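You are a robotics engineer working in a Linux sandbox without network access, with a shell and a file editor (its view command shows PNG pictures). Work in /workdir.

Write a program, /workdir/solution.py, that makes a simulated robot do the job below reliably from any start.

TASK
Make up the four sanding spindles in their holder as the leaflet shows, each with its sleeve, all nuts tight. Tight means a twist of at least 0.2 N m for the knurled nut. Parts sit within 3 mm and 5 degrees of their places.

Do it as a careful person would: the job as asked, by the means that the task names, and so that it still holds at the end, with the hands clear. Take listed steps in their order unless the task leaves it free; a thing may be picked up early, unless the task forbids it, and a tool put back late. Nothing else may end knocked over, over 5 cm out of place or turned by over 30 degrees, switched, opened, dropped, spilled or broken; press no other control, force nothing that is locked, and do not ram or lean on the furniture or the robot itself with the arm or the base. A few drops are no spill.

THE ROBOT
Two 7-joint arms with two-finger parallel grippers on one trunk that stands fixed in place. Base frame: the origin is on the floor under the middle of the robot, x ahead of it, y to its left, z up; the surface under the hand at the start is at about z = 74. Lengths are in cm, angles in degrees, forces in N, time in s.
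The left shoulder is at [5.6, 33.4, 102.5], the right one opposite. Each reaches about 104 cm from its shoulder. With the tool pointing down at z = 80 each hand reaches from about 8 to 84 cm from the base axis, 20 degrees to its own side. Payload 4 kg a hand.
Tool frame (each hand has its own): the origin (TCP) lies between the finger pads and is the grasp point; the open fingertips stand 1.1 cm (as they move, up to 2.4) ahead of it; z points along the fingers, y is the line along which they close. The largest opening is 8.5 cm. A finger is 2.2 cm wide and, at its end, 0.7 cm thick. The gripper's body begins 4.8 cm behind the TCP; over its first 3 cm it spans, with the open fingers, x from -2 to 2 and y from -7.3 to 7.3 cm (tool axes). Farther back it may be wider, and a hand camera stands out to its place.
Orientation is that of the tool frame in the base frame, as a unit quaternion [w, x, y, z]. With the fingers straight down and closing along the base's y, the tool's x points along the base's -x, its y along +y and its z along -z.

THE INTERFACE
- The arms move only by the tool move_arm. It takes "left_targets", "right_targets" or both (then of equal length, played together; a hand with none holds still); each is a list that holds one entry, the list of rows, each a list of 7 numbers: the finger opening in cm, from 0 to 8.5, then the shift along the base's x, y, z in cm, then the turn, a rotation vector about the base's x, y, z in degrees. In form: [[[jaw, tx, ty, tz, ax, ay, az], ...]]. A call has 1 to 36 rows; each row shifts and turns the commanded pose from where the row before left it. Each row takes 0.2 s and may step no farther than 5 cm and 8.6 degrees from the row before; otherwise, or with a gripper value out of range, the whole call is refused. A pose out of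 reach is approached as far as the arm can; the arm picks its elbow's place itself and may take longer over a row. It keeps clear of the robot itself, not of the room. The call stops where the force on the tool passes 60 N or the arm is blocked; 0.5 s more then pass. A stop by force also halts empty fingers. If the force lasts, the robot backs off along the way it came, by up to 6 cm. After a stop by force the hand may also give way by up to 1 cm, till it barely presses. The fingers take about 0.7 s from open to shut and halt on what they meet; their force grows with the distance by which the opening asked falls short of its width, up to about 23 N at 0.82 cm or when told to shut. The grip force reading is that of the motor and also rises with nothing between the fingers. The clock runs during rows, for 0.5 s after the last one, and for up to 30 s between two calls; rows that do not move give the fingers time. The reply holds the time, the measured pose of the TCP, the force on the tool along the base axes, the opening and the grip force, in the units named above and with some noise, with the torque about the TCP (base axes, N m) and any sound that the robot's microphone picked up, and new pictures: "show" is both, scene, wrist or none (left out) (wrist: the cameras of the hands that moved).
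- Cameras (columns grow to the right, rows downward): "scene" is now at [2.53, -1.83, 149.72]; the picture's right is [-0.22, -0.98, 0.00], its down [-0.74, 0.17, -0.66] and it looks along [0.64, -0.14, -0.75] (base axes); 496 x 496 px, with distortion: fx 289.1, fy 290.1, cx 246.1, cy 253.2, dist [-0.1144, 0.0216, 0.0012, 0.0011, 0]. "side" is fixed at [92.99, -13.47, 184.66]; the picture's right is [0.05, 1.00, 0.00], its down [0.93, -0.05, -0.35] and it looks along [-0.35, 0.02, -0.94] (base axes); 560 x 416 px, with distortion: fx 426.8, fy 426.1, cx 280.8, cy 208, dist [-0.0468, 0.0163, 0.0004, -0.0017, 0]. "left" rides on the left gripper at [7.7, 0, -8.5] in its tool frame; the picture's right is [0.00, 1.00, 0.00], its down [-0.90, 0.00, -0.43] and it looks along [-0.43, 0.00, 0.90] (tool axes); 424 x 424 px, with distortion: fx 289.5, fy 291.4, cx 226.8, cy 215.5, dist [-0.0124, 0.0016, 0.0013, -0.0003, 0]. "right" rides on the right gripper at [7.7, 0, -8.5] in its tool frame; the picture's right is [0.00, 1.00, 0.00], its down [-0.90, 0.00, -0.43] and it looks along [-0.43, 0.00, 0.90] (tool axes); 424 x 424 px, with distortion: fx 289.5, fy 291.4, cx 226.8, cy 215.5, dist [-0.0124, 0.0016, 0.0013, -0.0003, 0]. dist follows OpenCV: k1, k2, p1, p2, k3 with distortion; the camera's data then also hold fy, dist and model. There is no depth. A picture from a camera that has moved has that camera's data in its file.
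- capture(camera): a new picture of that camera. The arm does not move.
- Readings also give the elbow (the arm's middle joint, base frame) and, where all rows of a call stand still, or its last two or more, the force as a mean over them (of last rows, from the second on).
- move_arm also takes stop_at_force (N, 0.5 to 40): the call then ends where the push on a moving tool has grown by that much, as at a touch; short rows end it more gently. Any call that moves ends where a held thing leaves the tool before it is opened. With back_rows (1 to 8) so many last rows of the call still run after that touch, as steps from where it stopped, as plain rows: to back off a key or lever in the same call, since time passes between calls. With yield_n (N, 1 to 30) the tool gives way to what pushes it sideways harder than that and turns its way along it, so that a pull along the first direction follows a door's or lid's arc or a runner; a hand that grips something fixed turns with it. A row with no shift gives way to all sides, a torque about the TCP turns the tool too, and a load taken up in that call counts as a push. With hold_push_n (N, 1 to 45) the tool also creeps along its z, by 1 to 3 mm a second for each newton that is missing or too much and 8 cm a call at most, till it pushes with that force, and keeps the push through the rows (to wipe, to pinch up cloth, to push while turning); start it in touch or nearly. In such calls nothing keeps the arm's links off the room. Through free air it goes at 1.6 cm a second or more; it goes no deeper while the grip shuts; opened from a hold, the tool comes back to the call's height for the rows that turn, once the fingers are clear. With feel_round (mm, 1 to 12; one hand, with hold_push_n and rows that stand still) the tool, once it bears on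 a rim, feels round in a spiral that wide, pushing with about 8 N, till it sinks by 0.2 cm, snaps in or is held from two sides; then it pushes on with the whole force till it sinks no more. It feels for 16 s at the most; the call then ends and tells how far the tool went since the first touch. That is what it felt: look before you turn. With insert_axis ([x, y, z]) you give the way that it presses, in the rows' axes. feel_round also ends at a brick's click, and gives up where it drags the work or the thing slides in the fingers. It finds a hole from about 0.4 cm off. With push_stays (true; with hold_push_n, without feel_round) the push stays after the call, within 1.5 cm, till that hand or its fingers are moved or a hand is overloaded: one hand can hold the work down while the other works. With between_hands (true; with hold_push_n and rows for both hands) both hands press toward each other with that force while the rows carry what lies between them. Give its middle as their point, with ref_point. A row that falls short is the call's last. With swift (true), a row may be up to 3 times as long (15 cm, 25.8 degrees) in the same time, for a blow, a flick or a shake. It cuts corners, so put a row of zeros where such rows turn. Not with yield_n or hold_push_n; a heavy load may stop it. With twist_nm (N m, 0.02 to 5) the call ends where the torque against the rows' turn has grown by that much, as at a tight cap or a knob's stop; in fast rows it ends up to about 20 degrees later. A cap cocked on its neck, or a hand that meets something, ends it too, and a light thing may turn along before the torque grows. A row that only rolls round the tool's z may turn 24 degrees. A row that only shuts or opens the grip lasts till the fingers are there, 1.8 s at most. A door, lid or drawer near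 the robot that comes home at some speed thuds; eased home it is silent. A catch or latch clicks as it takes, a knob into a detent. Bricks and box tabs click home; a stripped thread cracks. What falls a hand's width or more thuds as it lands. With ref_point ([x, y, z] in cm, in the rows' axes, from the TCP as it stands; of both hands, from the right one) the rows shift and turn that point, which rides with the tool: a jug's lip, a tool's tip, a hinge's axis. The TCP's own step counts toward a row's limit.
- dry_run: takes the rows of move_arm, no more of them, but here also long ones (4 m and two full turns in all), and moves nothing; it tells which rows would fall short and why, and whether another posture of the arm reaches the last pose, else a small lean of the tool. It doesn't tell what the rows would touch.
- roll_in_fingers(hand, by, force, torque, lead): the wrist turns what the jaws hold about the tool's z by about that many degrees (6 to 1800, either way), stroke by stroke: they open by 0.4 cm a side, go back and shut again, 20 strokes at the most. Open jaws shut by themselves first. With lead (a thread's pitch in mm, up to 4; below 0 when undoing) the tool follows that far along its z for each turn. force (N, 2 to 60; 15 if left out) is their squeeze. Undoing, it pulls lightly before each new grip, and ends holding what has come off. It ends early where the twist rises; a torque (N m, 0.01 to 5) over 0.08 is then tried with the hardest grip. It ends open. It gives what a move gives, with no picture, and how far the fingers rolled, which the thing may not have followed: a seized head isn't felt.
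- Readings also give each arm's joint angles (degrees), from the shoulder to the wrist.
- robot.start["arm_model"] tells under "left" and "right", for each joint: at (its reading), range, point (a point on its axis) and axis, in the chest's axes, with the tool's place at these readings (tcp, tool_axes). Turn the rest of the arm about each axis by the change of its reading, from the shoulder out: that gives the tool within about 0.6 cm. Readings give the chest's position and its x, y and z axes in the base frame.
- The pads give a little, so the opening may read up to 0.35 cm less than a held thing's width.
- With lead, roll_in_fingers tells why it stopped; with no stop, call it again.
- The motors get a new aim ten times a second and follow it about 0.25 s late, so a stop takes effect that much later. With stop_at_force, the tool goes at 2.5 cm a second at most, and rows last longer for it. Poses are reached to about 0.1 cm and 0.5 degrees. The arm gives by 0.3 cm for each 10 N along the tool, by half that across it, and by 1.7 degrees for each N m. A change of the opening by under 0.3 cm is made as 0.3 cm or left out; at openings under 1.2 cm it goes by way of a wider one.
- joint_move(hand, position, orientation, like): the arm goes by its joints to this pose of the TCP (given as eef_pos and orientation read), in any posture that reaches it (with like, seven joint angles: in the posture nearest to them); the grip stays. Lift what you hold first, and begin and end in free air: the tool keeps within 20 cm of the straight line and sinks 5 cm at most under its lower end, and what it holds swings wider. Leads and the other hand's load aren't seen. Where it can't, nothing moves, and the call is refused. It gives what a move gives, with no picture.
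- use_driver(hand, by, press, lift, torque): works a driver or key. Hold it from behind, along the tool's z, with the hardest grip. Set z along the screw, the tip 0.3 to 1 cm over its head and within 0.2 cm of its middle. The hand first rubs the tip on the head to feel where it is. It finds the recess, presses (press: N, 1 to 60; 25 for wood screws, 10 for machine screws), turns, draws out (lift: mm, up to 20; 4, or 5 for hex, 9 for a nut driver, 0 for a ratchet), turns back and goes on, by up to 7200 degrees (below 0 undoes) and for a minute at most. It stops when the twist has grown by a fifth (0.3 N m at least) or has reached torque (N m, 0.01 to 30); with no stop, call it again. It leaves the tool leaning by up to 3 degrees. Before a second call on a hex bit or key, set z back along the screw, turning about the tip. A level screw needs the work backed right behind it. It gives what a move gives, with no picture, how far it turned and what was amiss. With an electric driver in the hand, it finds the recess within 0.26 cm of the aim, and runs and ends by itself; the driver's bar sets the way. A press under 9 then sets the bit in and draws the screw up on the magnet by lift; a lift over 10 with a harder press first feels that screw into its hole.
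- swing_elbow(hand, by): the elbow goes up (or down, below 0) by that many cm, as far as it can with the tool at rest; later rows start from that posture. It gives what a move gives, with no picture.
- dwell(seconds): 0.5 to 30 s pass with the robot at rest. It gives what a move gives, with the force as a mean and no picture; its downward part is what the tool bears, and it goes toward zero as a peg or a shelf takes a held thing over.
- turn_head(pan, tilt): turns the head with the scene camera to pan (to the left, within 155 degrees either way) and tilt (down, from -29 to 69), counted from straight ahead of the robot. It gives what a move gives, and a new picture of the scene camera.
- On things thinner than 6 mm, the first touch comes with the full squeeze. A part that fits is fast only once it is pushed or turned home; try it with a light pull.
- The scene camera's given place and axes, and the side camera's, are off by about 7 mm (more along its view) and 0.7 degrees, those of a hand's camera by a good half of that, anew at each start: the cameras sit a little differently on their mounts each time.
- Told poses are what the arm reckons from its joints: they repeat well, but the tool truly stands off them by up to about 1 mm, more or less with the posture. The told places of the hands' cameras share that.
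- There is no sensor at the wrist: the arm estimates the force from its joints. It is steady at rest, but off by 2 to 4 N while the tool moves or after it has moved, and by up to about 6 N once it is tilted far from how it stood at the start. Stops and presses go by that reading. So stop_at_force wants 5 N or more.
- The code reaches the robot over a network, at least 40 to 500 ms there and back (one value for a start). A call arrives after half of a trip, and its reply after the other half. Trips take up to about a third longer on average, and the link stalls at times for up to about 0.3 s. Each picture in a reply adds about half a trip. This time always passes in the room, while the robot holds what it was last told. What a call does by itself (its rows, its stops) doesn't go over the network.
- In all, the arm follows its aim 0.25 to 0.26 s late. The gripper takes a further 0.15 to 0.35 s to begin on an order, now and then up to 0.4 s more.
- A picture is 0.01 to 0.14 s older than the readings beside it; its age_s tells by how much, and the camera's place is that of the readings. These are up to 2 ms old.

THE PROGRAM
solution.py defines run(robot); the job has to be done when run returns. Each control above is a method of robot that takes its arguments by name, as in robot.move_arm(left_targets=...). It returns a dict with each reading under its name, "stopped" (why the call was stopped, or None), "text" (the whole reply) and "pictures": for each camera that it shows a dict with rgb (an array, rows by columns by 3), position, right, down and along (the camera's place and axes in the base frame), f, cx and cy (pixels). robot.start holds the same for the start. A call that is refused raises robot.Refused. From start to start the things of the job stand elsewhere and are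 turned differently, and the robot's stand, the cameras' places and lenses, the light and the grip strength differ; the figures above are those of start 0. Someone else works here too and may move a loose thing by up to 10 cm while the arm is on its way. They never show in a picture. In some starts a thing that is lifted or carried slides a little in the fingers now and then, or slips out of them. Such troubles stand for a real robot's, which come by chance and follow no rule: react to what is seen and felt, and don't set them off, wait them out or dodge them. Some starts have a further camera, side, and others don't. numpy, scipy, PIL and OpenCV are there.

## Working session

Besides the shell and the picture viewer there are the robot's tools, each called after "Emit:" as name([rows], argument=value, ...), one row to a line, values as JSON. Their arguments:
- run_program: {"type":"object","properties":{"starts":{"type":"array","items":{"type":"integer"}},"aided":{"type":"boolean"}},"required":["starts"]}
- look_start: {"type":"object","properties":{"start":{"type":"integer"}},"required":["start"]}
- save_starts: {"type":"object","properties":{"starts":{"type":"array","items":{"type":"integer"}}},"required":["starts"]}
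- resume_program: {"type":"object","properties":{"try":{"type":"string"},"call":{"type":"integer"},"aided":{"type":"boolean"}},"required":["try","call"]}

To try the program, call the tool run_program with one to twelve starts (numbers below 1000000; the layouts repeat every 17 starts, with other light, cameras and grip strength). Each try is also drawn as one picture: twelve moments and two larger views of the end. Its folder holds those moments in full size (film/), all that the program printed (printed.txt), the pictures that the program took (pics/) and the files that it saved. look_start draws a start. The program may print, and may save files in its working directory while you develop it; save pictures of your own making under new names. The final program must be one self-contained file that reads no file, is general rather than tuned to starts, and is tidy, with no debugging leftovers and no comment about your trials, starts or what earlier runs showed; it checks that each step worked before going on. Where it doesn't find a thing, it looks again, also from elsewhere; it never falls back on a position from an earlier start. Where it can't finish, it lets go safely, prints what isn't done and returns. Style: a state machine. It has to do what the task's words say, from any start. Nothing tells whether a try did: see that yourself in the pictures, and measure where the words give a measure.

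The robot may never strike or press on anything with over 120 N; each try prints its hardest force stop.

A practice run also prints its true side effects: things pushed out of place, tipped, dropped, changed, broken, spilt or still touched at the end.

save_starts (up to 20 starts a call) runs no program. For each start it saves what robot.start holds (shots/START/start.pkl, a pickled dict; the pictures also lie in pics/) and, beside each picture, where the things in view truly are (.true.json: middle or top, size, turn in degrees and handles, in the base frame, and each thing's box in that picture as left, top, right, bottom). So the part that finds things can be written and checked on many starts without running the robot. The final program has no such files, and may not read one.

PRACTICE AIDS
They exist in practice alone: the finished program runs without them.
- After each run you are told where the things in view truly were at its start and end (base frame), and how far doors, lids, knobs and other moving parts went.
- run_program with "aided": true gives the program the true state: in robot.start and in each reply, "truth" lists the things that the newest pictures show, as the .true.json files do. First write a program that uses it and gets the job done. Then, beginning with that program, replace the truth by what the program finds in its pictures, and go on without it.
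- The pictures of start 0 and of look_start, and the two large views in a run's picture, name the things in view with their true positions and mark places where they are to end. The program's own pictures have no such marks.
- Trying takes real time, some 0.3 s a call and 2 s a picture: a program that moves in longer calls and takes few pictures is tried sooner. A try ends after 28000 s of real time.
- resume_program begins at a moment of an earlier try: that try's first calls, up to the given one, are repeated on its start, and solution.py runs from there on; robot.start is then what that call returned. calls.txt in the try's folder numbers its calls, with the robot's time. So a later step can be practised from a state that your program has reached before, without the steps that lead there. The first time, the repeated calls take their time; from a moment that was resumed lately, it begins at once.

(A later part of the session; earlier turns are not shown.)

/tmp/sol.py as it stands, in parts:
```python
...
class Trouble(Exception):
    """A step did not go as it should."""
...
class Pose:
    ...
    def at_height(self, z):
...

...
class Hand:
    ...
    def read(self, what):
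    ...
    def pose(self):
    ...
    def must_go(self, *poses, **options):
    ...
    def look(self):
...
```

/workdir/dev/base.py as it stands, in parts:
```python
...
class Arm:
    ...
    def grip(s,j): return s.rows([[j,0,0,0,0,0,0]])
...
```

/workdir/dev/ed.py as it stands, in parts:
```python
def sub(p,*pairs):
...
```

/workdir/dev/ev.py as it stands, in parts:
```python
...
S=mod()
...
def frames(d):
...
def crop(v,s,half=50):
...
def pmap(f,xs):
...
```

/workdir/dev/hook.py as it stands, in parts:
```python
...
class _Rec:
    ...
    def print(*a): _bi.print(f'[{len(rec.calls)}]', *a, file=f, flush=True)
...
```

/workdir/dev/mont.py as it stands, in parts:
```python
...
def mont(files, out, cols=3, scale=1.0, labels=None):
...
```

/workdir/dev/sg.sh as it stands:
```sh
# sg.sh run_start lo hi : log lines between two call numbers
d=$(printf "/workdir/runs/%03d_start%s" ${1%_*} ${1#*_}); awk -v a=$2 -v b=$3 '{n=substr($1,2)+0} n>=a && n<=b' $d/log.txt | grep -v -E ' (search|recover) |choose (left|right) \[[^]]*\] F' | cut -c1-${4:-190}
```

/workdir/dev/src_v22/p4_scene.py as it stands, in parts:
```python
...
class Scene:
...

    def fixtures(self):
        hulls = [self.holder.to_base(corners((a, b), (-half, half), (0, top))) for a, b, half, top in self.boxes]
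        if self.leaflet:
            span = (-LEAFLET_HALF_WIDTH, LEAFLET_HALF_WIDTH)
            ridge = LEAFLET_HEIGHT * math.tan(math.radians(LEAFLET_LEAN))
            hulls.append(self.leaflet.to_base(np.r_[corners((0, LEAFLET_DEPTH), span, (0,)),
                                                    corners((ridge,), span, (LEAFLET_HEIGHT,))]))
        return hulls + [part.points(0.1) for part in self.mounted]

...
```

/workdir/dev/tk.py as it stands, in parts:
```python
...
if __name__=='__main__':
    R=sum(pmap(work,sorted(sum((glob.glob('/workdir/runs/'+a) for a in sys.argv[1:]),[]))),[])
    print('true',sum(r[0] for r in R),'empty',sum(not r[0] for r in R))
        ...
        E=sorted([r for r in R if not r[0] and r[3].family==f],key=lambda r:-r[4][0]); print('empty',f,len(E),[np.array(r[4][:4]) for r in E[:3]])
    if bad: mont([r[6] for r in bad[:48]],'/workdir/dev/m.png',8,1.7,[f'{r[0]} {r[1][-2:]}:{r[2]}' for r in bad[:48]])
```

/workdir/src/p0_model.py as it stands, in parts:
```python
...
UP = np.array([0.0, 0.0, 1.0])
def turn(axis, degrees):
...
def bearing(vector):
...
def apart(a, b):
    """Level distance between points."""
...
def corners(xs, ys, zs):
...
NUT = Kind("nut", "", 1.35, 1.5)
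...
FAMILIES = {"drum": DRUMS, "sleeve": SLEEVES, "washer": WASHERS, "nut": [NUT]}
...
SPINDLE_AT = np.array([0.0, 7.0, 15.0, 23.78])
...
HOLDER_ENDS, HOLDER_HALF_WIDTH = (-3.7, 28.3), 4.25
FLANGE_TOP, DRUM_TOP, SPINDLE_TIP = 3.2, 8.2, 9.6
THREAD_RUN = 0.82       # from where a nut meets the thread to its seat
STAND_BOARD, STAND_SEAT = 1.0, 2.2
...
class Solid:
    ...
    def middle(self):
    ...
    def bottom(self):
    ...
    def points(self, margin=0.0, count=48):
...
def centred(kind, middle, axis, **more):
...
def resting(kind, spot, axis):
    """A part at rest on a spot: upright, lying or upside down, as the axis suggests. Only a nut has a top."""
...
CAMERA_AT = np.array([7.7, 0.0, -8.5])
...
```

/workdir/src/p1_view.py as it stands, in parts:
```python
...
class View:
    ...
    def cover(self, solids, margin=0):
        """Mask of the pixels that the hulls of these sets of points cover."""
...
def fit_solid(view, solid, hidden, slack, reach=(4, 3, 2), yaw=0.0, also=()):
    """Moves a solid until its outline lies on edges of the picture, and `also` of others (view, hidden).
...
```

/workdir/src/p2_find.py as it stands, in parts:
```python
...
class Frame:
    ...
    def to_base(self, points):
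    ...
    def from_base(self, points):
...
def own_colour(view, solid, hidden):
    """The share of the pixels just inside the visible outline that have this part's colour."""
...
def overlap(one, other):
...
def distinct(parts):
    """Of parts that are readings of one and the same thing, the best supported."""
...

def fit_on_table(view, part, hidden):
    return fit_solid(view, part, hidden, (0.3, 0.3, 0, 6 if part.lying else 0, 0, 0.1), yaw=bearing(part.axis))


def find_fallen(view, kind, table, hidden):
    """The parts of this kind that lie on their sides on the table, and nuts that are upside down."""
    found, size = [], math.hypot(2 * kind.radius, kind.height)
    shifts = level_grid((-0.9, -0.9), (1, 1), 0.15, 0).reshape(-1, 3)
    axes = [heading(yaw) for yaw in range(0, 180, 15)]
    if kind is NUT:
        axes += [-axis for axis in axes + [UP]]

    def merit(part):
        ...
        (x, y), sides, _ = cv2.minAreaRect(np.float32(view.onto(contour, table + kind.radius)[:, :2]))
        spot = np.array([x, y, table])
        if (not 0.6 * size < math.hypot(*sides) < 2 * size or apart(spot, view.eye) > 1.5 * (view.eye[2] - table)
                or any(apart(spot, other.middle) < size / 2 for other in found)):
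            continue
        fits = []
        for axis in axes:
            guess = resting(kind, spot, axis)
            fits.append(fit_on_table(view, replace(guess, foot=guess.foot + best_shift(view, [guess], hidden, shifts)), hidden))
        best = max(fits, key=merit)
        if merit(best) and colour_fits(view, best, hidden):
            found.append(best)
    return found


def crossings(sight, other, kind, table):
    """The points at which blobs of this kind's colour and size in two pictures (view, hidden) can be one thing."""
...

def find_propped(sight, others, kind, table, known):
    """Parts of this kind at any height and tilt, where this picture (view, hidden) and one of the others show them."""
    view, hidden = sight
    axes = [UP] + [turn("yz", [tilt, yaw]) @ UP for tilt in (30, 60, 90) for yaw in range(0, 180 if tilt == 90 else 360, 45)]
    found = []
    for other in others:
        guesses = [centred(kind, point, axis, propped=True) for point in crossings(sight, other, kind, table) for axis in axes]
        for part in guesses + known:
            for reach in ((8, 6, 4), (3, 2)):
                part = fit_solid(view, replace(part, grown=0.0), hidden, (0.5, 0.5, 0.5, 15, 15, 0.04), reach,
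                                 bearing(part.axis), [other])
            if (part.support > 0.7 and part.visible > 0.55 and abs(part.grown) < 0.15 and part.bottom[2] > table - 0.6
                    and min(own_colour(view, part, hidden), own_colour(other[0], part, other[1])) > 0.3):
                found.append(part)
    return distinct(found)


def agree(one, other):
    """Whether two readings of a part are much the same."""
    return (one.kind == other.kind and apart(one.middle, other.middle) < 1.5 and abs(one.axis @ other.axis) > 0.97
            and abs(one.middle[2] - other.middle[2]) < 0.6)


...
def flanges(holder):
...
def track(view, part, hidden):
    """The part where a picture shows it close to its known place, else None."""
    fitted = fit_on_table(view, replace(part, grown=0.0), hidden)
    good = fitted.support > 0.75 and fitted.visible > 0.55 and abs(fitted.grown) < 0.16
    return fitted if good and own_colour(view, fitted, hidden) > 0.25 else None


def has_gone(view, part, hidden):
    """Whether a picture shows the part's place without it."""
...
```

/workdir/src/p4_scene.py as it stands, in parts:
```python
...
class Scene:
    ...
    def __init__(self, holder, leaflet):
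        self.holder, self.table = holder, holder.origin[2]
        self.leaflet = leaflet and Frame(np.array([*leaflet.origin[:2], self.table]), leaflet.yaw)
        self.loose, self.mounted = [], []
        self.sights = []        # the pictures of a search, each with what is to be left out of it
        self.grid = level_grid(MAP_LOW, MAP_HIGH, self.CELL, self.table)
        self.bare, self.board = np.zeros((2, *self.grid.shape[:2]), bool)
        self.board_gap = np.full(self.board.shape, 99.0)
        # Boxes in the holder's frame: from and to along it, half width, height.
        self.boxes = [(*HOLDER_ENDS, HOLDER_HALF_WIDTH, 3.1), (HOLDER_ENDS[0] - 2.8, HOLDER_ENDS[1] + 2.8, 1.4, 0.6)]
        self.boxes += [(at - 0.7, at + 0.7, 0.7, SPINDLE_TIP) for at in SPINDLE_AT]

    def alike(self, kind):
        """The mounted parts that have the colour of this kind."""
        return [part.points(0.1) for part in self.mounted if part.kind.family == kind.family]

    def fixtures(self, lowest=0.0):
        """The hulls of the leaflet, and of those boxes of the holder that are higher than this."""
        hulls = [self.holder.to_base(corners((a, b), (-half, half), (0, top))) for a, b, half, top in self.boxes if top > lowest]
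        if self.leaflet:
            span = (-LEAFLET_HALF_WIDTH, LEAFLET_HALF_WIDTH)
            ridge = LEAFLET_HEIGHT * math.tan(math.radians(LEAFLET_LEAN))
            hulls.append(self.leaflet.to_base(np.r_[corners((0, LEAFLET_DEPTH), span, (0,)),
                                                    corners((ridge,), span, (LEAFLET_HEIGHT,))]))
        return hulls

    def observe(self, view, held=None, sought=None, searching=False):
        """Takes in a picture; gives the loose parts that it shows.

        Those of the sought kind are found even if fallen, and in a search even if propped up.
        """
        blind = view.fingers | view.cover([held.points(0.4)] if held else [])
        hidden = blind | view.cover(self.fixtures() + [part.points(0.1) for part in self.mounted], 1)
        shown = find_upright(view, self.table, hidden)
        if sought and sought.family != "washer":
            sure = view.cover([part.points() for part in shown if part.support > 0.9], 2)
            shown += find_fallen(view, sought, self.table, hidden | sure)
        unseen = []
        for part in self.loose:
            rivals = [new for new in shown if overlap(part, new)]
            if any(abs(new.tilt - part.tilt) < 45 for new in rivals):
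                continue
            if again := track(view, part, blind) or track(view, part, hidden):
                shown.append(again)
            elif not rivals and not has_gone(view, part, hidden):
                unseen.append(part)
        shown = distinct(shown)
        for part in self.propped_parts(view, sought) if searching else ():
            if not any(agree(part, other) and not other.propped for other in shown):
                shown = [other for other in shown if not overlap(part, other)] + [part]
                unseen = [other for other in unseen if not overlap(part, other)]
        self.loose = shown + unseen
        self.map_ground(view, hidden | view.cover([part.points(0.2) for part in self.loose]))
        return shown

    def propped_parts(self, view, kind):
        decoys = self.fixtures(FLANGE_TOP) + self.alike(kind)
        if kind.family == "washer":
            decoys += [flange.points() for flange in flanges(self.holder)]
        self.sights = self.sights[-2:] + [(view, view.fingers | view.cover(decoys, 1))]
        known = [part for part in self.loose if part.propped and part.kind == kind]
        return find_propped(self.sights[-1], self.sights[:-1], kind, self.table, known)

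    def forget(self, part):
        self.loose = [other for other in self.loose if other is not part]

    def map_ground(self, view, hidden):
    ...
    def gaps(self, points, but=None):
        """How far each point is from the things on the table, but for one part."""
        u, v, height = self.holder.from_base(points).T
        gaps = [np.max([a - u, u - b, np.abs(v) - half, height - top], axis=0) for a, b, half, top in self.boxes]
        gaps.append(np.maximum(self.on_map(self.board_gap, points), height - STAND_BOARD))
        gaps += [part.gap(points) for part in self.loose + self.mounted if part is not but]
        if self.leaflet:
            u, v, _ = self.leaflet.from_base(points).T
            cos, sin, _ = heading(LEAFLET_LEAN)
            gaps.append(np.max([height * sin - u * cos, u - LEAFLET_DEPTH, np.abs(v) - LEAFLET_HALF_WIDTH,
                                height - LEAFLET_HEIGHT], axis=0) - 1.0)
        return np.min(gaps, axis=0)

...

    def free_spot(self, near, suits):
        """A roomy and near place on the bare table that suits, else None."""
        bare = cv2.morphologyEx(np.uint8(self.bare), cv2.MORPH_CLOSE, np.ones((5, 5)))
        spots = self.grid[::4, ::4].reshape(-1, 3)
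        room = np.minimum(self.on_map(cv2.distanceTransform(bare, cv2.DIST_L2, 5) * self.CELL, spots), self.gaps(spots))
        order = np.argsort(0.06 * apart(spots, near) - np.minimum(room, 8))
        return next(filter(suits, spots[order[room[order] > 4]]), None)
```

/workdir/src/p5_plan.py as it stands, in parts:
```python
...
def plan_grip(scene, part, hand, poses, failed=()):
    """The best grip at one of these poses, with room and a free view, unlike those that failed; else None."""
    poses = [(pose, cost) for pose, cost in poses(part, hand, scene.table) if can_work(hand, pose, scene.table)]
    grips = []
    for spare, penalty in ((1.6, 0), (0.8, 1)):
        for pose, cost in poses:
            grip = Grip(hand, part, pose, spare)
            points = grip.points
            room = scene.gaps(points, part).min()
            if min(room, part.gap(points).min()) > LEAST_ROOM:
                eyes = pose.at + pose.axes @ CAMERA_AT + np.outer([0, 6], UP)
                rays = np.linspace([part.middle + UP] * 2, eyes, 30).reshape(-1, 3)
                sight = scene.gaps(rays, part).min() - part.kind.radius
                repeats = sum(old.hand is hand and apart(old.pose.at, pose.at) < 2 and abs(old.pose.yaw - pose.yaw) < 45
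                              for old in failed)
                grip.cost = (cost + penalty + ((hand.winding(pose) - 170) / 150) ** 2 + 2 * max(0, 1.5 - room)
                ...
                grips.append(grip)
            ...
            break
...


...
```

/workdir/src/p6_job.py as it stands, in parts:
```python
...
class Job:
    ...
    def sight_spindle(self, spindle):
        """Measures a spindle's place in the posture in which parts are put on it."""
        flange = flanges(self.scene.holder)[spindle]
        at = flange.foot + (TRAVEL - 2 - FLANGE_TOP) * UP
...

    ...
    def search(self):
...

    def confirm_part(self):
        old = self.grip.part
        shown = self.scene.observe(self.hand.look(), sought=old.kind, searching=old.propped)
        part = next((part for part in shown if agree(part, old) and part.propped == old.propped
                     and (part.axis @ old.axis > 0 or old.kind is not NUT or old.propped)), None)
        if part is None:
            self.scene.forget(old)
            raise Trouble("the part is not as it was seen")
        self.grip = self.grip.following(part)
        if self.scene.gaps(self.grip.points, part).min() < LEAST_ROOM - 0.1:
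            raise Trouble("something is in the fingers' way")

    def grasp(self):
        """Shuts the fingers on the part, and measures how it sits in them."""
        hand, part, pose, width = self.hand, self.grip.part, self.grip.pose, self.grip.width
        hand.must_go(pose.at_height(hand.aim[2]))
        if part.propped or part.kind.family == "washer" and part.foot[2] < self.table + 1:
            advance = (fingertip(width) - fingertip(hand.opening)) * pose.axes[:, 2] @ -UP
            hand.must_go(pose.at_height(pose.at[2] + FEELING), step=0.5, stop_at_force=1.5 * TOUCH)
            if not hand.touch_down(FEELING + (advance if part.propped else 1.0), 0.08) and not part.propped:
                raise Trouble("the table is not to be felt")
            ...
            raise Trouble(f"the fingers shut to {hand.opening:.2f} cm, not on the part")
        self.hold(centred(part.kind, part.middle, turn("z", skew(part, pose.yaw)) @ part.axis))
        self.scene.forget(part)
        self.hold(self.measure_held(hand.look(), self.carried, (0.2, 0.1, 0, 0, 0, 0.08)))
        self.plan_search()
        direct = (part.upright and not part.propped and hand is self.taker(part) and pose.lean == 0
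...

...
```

```bash
cd /workdir; cat > /tmp/e.py <<'E'
import sys; sys.path.insert(0,'/workdir/dev')
from ed import sub
sub('p0_model.py',
('FLANGE_TOP, DRUM_TOP, SPINDLE_TIP = 3.2, 8.2, 9.6','HOLDER_TOP, FLANGE_TOP, DRUM_TOP, SPINDLE_TIP = 2.8, 3.2, 8.2, 9.6'))
sub('p2_find.py',
(('def fit_on_table(','def find_fallen('),'''def fit_at_rest(view, part, hidden, also=()):
    """Fits a part that keeps its height, and its tilt unless it leans on something."""
    leaning = 0.1 < part.slope < 0.999
    slack = (0.3, 0.3, 0.1, 4, 4, 0.05) if leaning else (0.3, 0.3, 0, 6 * part.lying, 0, 0.1)
    return fit_solid(view, replace(part, grown=0.0), hidden, slack, yaw=bearing(part.axis), also=also)


'''),
('fits.append(fit_on_table(','fits.append(fit_at_rest('),
('fit_on_table(view, replace(part, grown=0.0), hidden)','fit_at_rest(view, part, hidden)'),
(('def find_propped(','def agree('),'''def find_propped(sight, other, kind, holder):
    """Parts of this kind at any height and tilt, as two pictures (view, hidden) show them."""
    (view, hidden), table = sight, holder.origin[2]
    axes = [UP] + [turn("yz", [tilt, yaw]) @ UP for tilt in (30, 60, 90) for yaw in range(0, 180 if tilt == 90 else 360, 45)]

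    def fit_freely(part):
        for reach in ((8, 6, 4), (3, 2)):
            part = fit_solid(view, part, hidden, (0.5, 0.5, 0.5, 15, 15, 0.04), reach, bearing(part.axis), [other])
        return part

    def merit(part):
        """Of two readings that the pictures bear out about as well, that of a part which rests flat is the likelier."""
        good = (part.support > 0.75 and part.visible > 0.55 and abs(part.grown) < 0.12 and part.bottom[2] > table - 0.4
                and min(own_colour(view, part, hidden), own_colour(other[0], part, other[1])) > 0.3)
        return good * (part.support + 0.12 * (part.slope < 0.001 or part.slope > 0.999))

    found = []
    for point in crossings(sight, other, kind, table):
        free = max((fit_freely(centred(kind, point, axis, propped=True)) for axis in axes), key=merit)
        along, across, _ = holder.from_base(point)
        over_holder = HOLDER_ENDS[0] < along < HOLDER_ENDS[1] and abs(across) < HOLDER_HALF_WIDTH
        guesses = [replace(resting(kind, np.array([*free.middle[:2], table + level]), axis), propped=level > 0)
                   for level in ((HOLDER_TOP, DRUM_TOP) if over_holder else (0.0, STAND_BOARD, STAND_SEAT))
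                   for axis in (free.axis, -free.axis, UP)]
        guesses = sorted(guesses, key=lambda guess: abs(guess.middle[2] - free.middle[2]))[:3]
        best = max([fit_at_rest(view, guess, hidden, [other]) for guess in guesses] + [free], key=merit)
        if merit(best):
            found.append(best)
    return distinct(found)


'''),
('abs(one.axis @ other.axis) > 0.97','abs(one.axis @ other.axis) > 0.96'))
sub('p4_scene.py',
(('        # Boxes in the holder','    def alike('),'''        # The holder's block, tabs and spindles as boxes in its frame: from and to along it, half width, height.
        first, last = HOLDER_ENDS
        self.boxes = [(first, last, HOLDER_HALF_WIDTH, HOLDER_TOP), (first - 2.8, first, 1.4, 0.8), (last, last + 2.8, 1.4, 0.8)]
        self.boxes += [(at - 0.7, at + 0.7, 0.7, SPINDLE_TIP) for at in SPINDLE_AT]

'''),
(('    def fixtures(','        if self.leaflet:'),'''    def fixtures(self):
        """The hulls of the holder's boxes and of the leaflet."""
        hulls = [self.holder.to_base(corners((a, b), (-half, half), (0, top))) for a, b, half, top in self.boxes]
'''),
(('''        unseen = []
''','    def forget('),'''        unseen = []
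        for part in self.loose:
            rivals = [new for new in shown if overlap(part, new)]
            if any(abs(new.tilt - part.tilt) < 45 for new in rivals) and not part.propped:
                continue
            if again := track(view, part, blind) or track(view, part, hidden):
                shown = [other for other in shown if not (part.propped and other in rivals)] + [again]
            elif not rivals and not has_gone(view, part, hidden):
                unseen.append(part)
        shown = distinct(shown)
        for part in self.propped_parts(view, sought) if searching else ():
            if not any(agree(part, other) and not other.propped for other in shown):
                shown = [other for other in shown if not overlap(part, other)] + [part]
                unseen = [other for other in unseen if not overlap(part, other)]
        self.loose = shown + unseen
        self.map_ground(view, hidden | view.cover([part.points(0.2) for part in self.loose]))
        return shown

    def propped_parts(self, view, kind):
        """The parts of this kind that this picture shows together with one of the last two of the search."""
        decoys = self.fixtures()[1:] + self.alike(kind)
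        if kind.family == "washer":
            decoys += [flange.points() for flange in flanges(self.holder)]
        sight, earlier = (view, view.fingers | view.cover(decoys, 1)), self.sights[-2:]
        self.sights = earlier + [sight]
        return distinct(part for other in earlier for part in find_propped(sight, other, kind, self.holder))

'''),
('''for part in self.loose + self.mounted if part is not but]''','''for part in self.loose + self.mounted + self.flanges if part is not but]'''),
('''        self.loose, self.mounted = [], []
''','''        self.loose, self.mounted, self.flanges = [], [], flanges(holder)
'''),
('for flange in flanges(self.holder)]','for flange in self.flanges]'),
('''    def free_spot(''','''    def sight(self, eye, part):
        """How much room the view of a part has to spare; below 0, something hides it in part."""
        return self.gaps(np.linspace(part.middle + UP, eye, 30), part).min() - part.kind.radius

    def free_spot('''))
sub('p5_plan.py',
(('''                eyes = pose.at''','''                repeats ='''),'''                sight = min(scene.sight(pose.at + pose.axes @ CAMERA_AT + above * UP, part) for above in (4, 12))
'''))
sub('p6_job.py',
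('flanges(self.scene.holder)[spindle]','self.scene.flanges[spindle]'),
(('    def confirm_part(','''        self.grip = self.grip.following'''),'''    def confirm_part(self):
        """Measures the part anew, unless something known hides it."""
        old, view = self.grip.part, self.hand.look()
        blocked = self.scene.sight(view.eye, old) < -0.6 * old.kind.radius
        shown = self.scene.observe(view, sought=old.kind)
        part = next((part for part in shown if agree(part, old) and part.propped == old.propped
                     and (part.axis @ old.axis > 0 or old.kind is not NUT)), None)
        if part is None and blocked and old in self.scene.loose:
            return
        if part is None:
            self.scene.forget(old)
            raise Trouble("the part is not as it was seen")
'''),
('''        hand.must_go(pose.at_height(hand.aim[2]))
''','''        self.scene.forget(part)
        hand.must_go(pose.at_height(hand.aim[2]))
'''),
(''' @ part.axis))
        self.scene.forget(part)
''',''' @ part.axis))
'''),
('(advance if part.propped else 1.0)','(advance + 0.2 if part.propped else 1.0)'))
E
python3 /tmp/e.py; sed -i 's/fit_on_table/fit_at_rest/' dev/tk.py; sh dev/build.sh trace hook
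cat > dev/pe.py <<'E'
# searches of a run replayed through the current finder, against the truth
from ev import *
import re,time
def work(d):
    log=open(d+'/log.txt').read().splitlines(); kind=None; K={}; starts=set(); confirm=set()
    for k,l in enumerate(log):
        n=int(l[1:l.index(']')])
        if '=====' in l and 'None' not in l: kind=next(q for f in S.FAMILIES.values() for q in f if l.split('===== ')[1].startswith(str(q)+' on'))
        if 'sees' in l:
            K[n]=kind; nxt=next(x for x in log[k:] if 'sees' not in x)
            if ' search ' not in nxt: confirm.add(n)
        if ' recover ' in l or ' grasp ' in l: starts.add(n)
    sc0=None; out=[]; ims=[]; last=0; st={}
    for v,sc in frames(d):
        if v.i not in K or K[v.i].family not in('washer','nut'): continue
        if sc0 is None or any(last<=s<v.i for s in starts): sc0=sc; fresh=v.i not in confirm
        sc0.mounted=[m for m in sc.mounted if m.foot[2]>77.1 and m.t['tilt']<10]; last=v.i; k=K[v.i]
        before=[p for p in sc0.loose if p.kind==k]
        sh=[p for p in sc0.observe(v,sought=k,searching=v.i not in confirm) if p.kind==k]
        T=[t for t in v.T if t.kind==k and t not in sc0.mounted]
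        for p in sh:
            t=min(T,key=lambda t:S.apart(t.middle,p.middle),default=None)
            if t is None or S.apart(t.middle,p.middle)>1: key='false'
            else:
                dt=abs(min(t.t['tilt'],180-t.t['tilt'])-min(p.tilt,180-p.tilt)); dz=p.middle[2]-t.middle[2]
                key='ok' if dt<8 and abs(dz)<.35 else 'off'
            key+='P'*p.propped; st[key]=st.get(key,0)+1
            if key[:2]!='ok': out.append(f'{d[-2:]}:{v.i} {key} {k} {p.middle} t{p.tilt:.0f} s{p.support:.2f} v{p.visible:.2f} true {t and (t.middle,t.t["tilt"])}'); ims.append((cv2.resize(crop(v,p,40),None,fx=2,fy=2),f'{d[-2:]}:{v.i} {key}'))
        if v.i in confirm:
            for p in before:
                if S.apart(p.middle,v.tcp)<3 and not any(S.agree(p,q) for q in sh):
                    b=sc0.sight(v.eye,p)<-.6*p.kind.radius; key='blocked' if b else 'lost'; st[key]=st.get(key,0)+1
                    if not b: out.append(f'{d[-2:]}:{v.i} lost {k} {p.middle} t{p.tilt:.0f}'); ims.append((cv2.resize(crop(v,p,40),None,fx=2,fy=2),f'{d[-2:]}:{v.i} lost'))
    return out,ims,st
R=pmap(work,sorted(glob.glob('/workdir/runs/'+sys.argv[1])))
for r in R: print(r[2]); print('\n'.join(r[0][:14]))
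ims=sum((r[1][:12] for r in R),[])
if ims: mont([i[0] for i in ims],'/workdir/dev/m.png',8,1,[i[1] for i in ims])
E
cd dev; time python3 pe.py '023*'
```

```text
1814 solution.py
{'ok': 64, 'okP': 47, 'blocked': 6, 'false': 1, 'lost': 1, 'off': 1, 'offP': 2}
51:620 false small washer [26.87 -1.3  74.17] t0 s0.71 v1.00 true (array([64.9, -1.4, 76.9]), 0)
51:622 lost small washer [26.87 -1.3  74.17] t0
51:1047 off nut [52.44 28.82 75.37] t90 s1.00 v0.93 true (array([52.6, 29.6, 74.7]), 0)
51:1233 offP nut [60.59 -5.44 77.84] t10 s1.00 v1.00 true (array([60.6, -5.4, 77.5]), 0)
51:1235 offP nut [60.58 -5.42 77.84] t9 s0.97 v1.00 true (array([60.6, -5.4, 77.5]), 0)
{'ok': 131, 'okP': 61, 'false': 7, 'offP': 30, 'lost': 5, 'blocked': 6, 'off': 2}
53:676 false medium washer [ 39.06 -22.1   74.14] t0 s1.00 v1.00 true None
53:678 false medium washer [ 39.05 -22.13  74.14] t0 s0.95 v1.00 true None
53:705 offP medium washer [ 45.96 -19.23  75.14] t0 s0.94 v1.00 true (array([ 45.7, -19.2,  74.1]), 0)
53:808 lost large washer [ 55.81 -17.91  76.94] t0
53:900 off large washer [54.28  9.08 76.34] t0 s1.00 v1.00 true (array([54.1,  8.8, 74.8]), 163)
53:903 offP large washer [54.14  8.86 75.14] t0 s0.90 v1.00 true (array([54.1,  8.8, 74.8]), 163)
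53:907 offP large washer [54.14  8.82 75.14] t0 s0.94 v1.00 true (array([54.1,  8.8, 74.8]), 163)
53:910 offP large washer [54.15  8.82 75.14] t0 s1.00 v1.00 true (array([54.1,  8.8, 74.8]), 163)
53:912 lost large washer [54.15  8.82 75.14] t0
53:925 false large washer [54.44  7.45 74.14] t0 s0.91 v1.00 true None
53:934 false large washer [54.45  7.47 74.14] t0 s0.86 v1.00 true None
53:937 false large washer [54.51  7.44 74.14] t0 s0.86 v1.00 true None
53:942 false large washer [54.47  7.43 74.14] t0 s0.94 v1.00 true None
53:944 false large washer [54.49  7.47 74.14] t0 s0.76 v1.00 true None
{'ok': 108, 'okP': 46, 'offP': 23, 'falseP': 1}
57:393 offP small washer [ 66.65 -15.26  77.12] t9 s1.00 v0.57 true (array([ 66.7, -15.2,  76.9]), 180)
57:396 offP small washer [ 66.7  -15.3   77.12] t9 s1.00 v1.00 true (array([ 66.7, -15.2,  76.9]), 180)
57:902 falseP large washer [ 62.78 -21.96  80.87] t46 s0.84 v0.59 true (array([ 61.9, -27.4,  79.2]), 79)
57:993 offP nut [ 68.64 -10.65  75.99] t92 s0.89 v0.95 true (array([ 68.7, -10.6,  75.4]), 90)
57:1197 offP nut [48.76 -5.49 75.98] t95 s0.95 v0.99 true (array([48.9, -5.5, 75.4]), 90)
57:1202 offP nut [49.03 -5.51 75.97] t91 s0.96 v1.00 true (array([48.9, -5.5, 75.4]), 90)
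57:1213 offP nut [48.78 -5.47 76.  ] t96 s0.84 v1.00 true (array([48.9, -5.5, 75.4]), 90)
57:1219 offP nut [48.6  -5.57 75.98] t93 s0.95 v0.80 true (array([48.9, -5.5, 75.4]), 90)
57:1231 offP nut [48.77 -5.52 75.85] t95 s0.94 v0.99 true (array([48.9, -5.5, 75.4]), 90)
57:1233 offP nut [48.67 -5.59 75.84] t93 s0.97 v0.81 true (array([48.9, -5.5, 75.4]), 90)
57:1242 offP nut [48.79 -5.46 76.01] t95 s0.96 v0.91 true (array([48.9, -5.5, 75.4]), 90)
57:1244 offP nut [49.   -5.54 76.01] t91 s1.00 v1.00 true (array([48.9, -5.5, 75.4]), 90)
57:1251 offP nut [48.78 -5.52 75.76] t95 s0.85 v0.96 true (array([48.9, -5.5, 75.4]), 90)
57:1256 offP nut [48.93 -5.51 75.76] t93 s0.93 v1.00 true (array([48.9, -5.5, 75.4]), 90)
{'ok': 146, 'okP': 100, 'blocked': 19, 'offP': 24, 'off': 1, 'lost': 15}
58:413 offP small washer [ 57.15 -34.03  74.2 ] t22 s0.80 v1.00 true (array([ 57.1, -34. ,  74.1]), 0)
58:416 offP small washer [ 57.24 -34.01  74.77] t19 s0.84 v1.00 true (array([ 57.1, -34. ,  74.1]), 0)
58:418 offP small washer [ 57.17 -34.04  74.28] t11 s0.78 v1.00 true (array([ 57.1, -34. ,  74.1]), 0)
58:420 offP small washer [ 57.17 -34.05  74.28] t11 s0.79 v1.00 true (array([ 57.1, -34. ,  74.1]), 0)
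58:626 off medium washer [66.03  0.95 76.32] t0 s0.95 v1.00 true (array([65.9,  0.8, 75.1]), 0)
58:996 offP nut [ 75.88 -11.55  75.72] t0 s1.00 v1.00 true (array([ 76.1, -11. ,  74.7]), 0)
58:999 offP nut [ 53.67 -17.35  74.87] t22 s0.96 v1.00 true (array([ 53.4, -17.2,  74.7]), 180)
58:1001 offP nut [ 76.36 -10.94  75.72] t0 s1.00 v1.00 true (array([ 76.1, -11. ,  74.7]), 0)
58:1001 offP nut [ 53.98 -17.17  74.82] t17 s0.78 v0.80 true (array([ 53.4, -17.2,  74.7]), 180)
58:1003 offP nut [ 76.56 -10.87  75.72] t0 s0.97 v1.00 true (array([ 76.1, -11. ,  74.7]), 0)
58:1304 offP nut [ 65.88 -14.18  77.87] t11 s1.00 v1.00 true (array([ 65.9, -14.1,  77.5]), 0)
58:1714 offP nut [ 61.81 -30.88  78.02] t28 s0.91 v0.97 true (array([ 61.9, -30.8,  77.5]), 0)
58:1767 lost nut [ 61.86 -30.88  77.52] t0
58:1780 lost nut [ 61.88 -30.9   77.52] t0
real	4m44.354s
user	8m17.739s
sys	0m1.956s
```

```bash
cd /workdir; wc -l src/*.py; ls dev runs | head -120
```

```text
  197 src/p0_model.py
  185 src/p1_view.py
  346 src/p2_find.py
  185 src/p3_hand.py
  114 src/p4_scene.py
  148 src/p5_plan.py
  559 src/p6_job.py
 1734 total
dev:
E.pkl
base.py
build.sh
cal008.pkl
cal9.pkl
cal9b.pkl
cl.py
cov.py
e1.py
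e2.py
e3.py
e4.py
e5.py
ed.py
ev.py
exp1.py
exp2.py
exp3.py
exp4.py
exp5.py
exp6.py
hook.py
js.py
kin.py
lg.py
ly.py
m.png
m2.png
mont.py
nv.py
pe.py
pp.py
pv.py
pz.py
rec.py
replay.py
s1.py
s2.py
sg.sh
sl.py
sl2.py
slips.py
src_v10
src_v20
src_v22
t1.py
t2.py
t3.py
t4.py
t5.py
t6.py
t7.py
t8.py
tk.py
tl.py
tone.py
tq.py
tq2.py
trace.py
v1.py
v10.py
v2.py
v3.py
v4.py
v5.py
v6.py
v7.py
v8.py
v9.py
vis.py
ws.py

runs:
002_start9
003_start9
004_start9
005_start9
006_start9
007_start0
007_start1
007_start15
007_start2
008_start1
008_start10
008_start12
008_start13
008_start15
008_start16
008_start3
008_start5
008_start6
008_start7
008_start8
008_start9
009_start1
009_start15
009_start9
010_start17
010_start19
010_start20
010_start21
010_start22
010_start23
010_start24
010_start25
010_start27
010_start28
010_start29
010_start30
011_start17
011_start29
012_start17
012_start25
012_start30
013_start17
013_start21
014_start17
015_start21
016_start21
```

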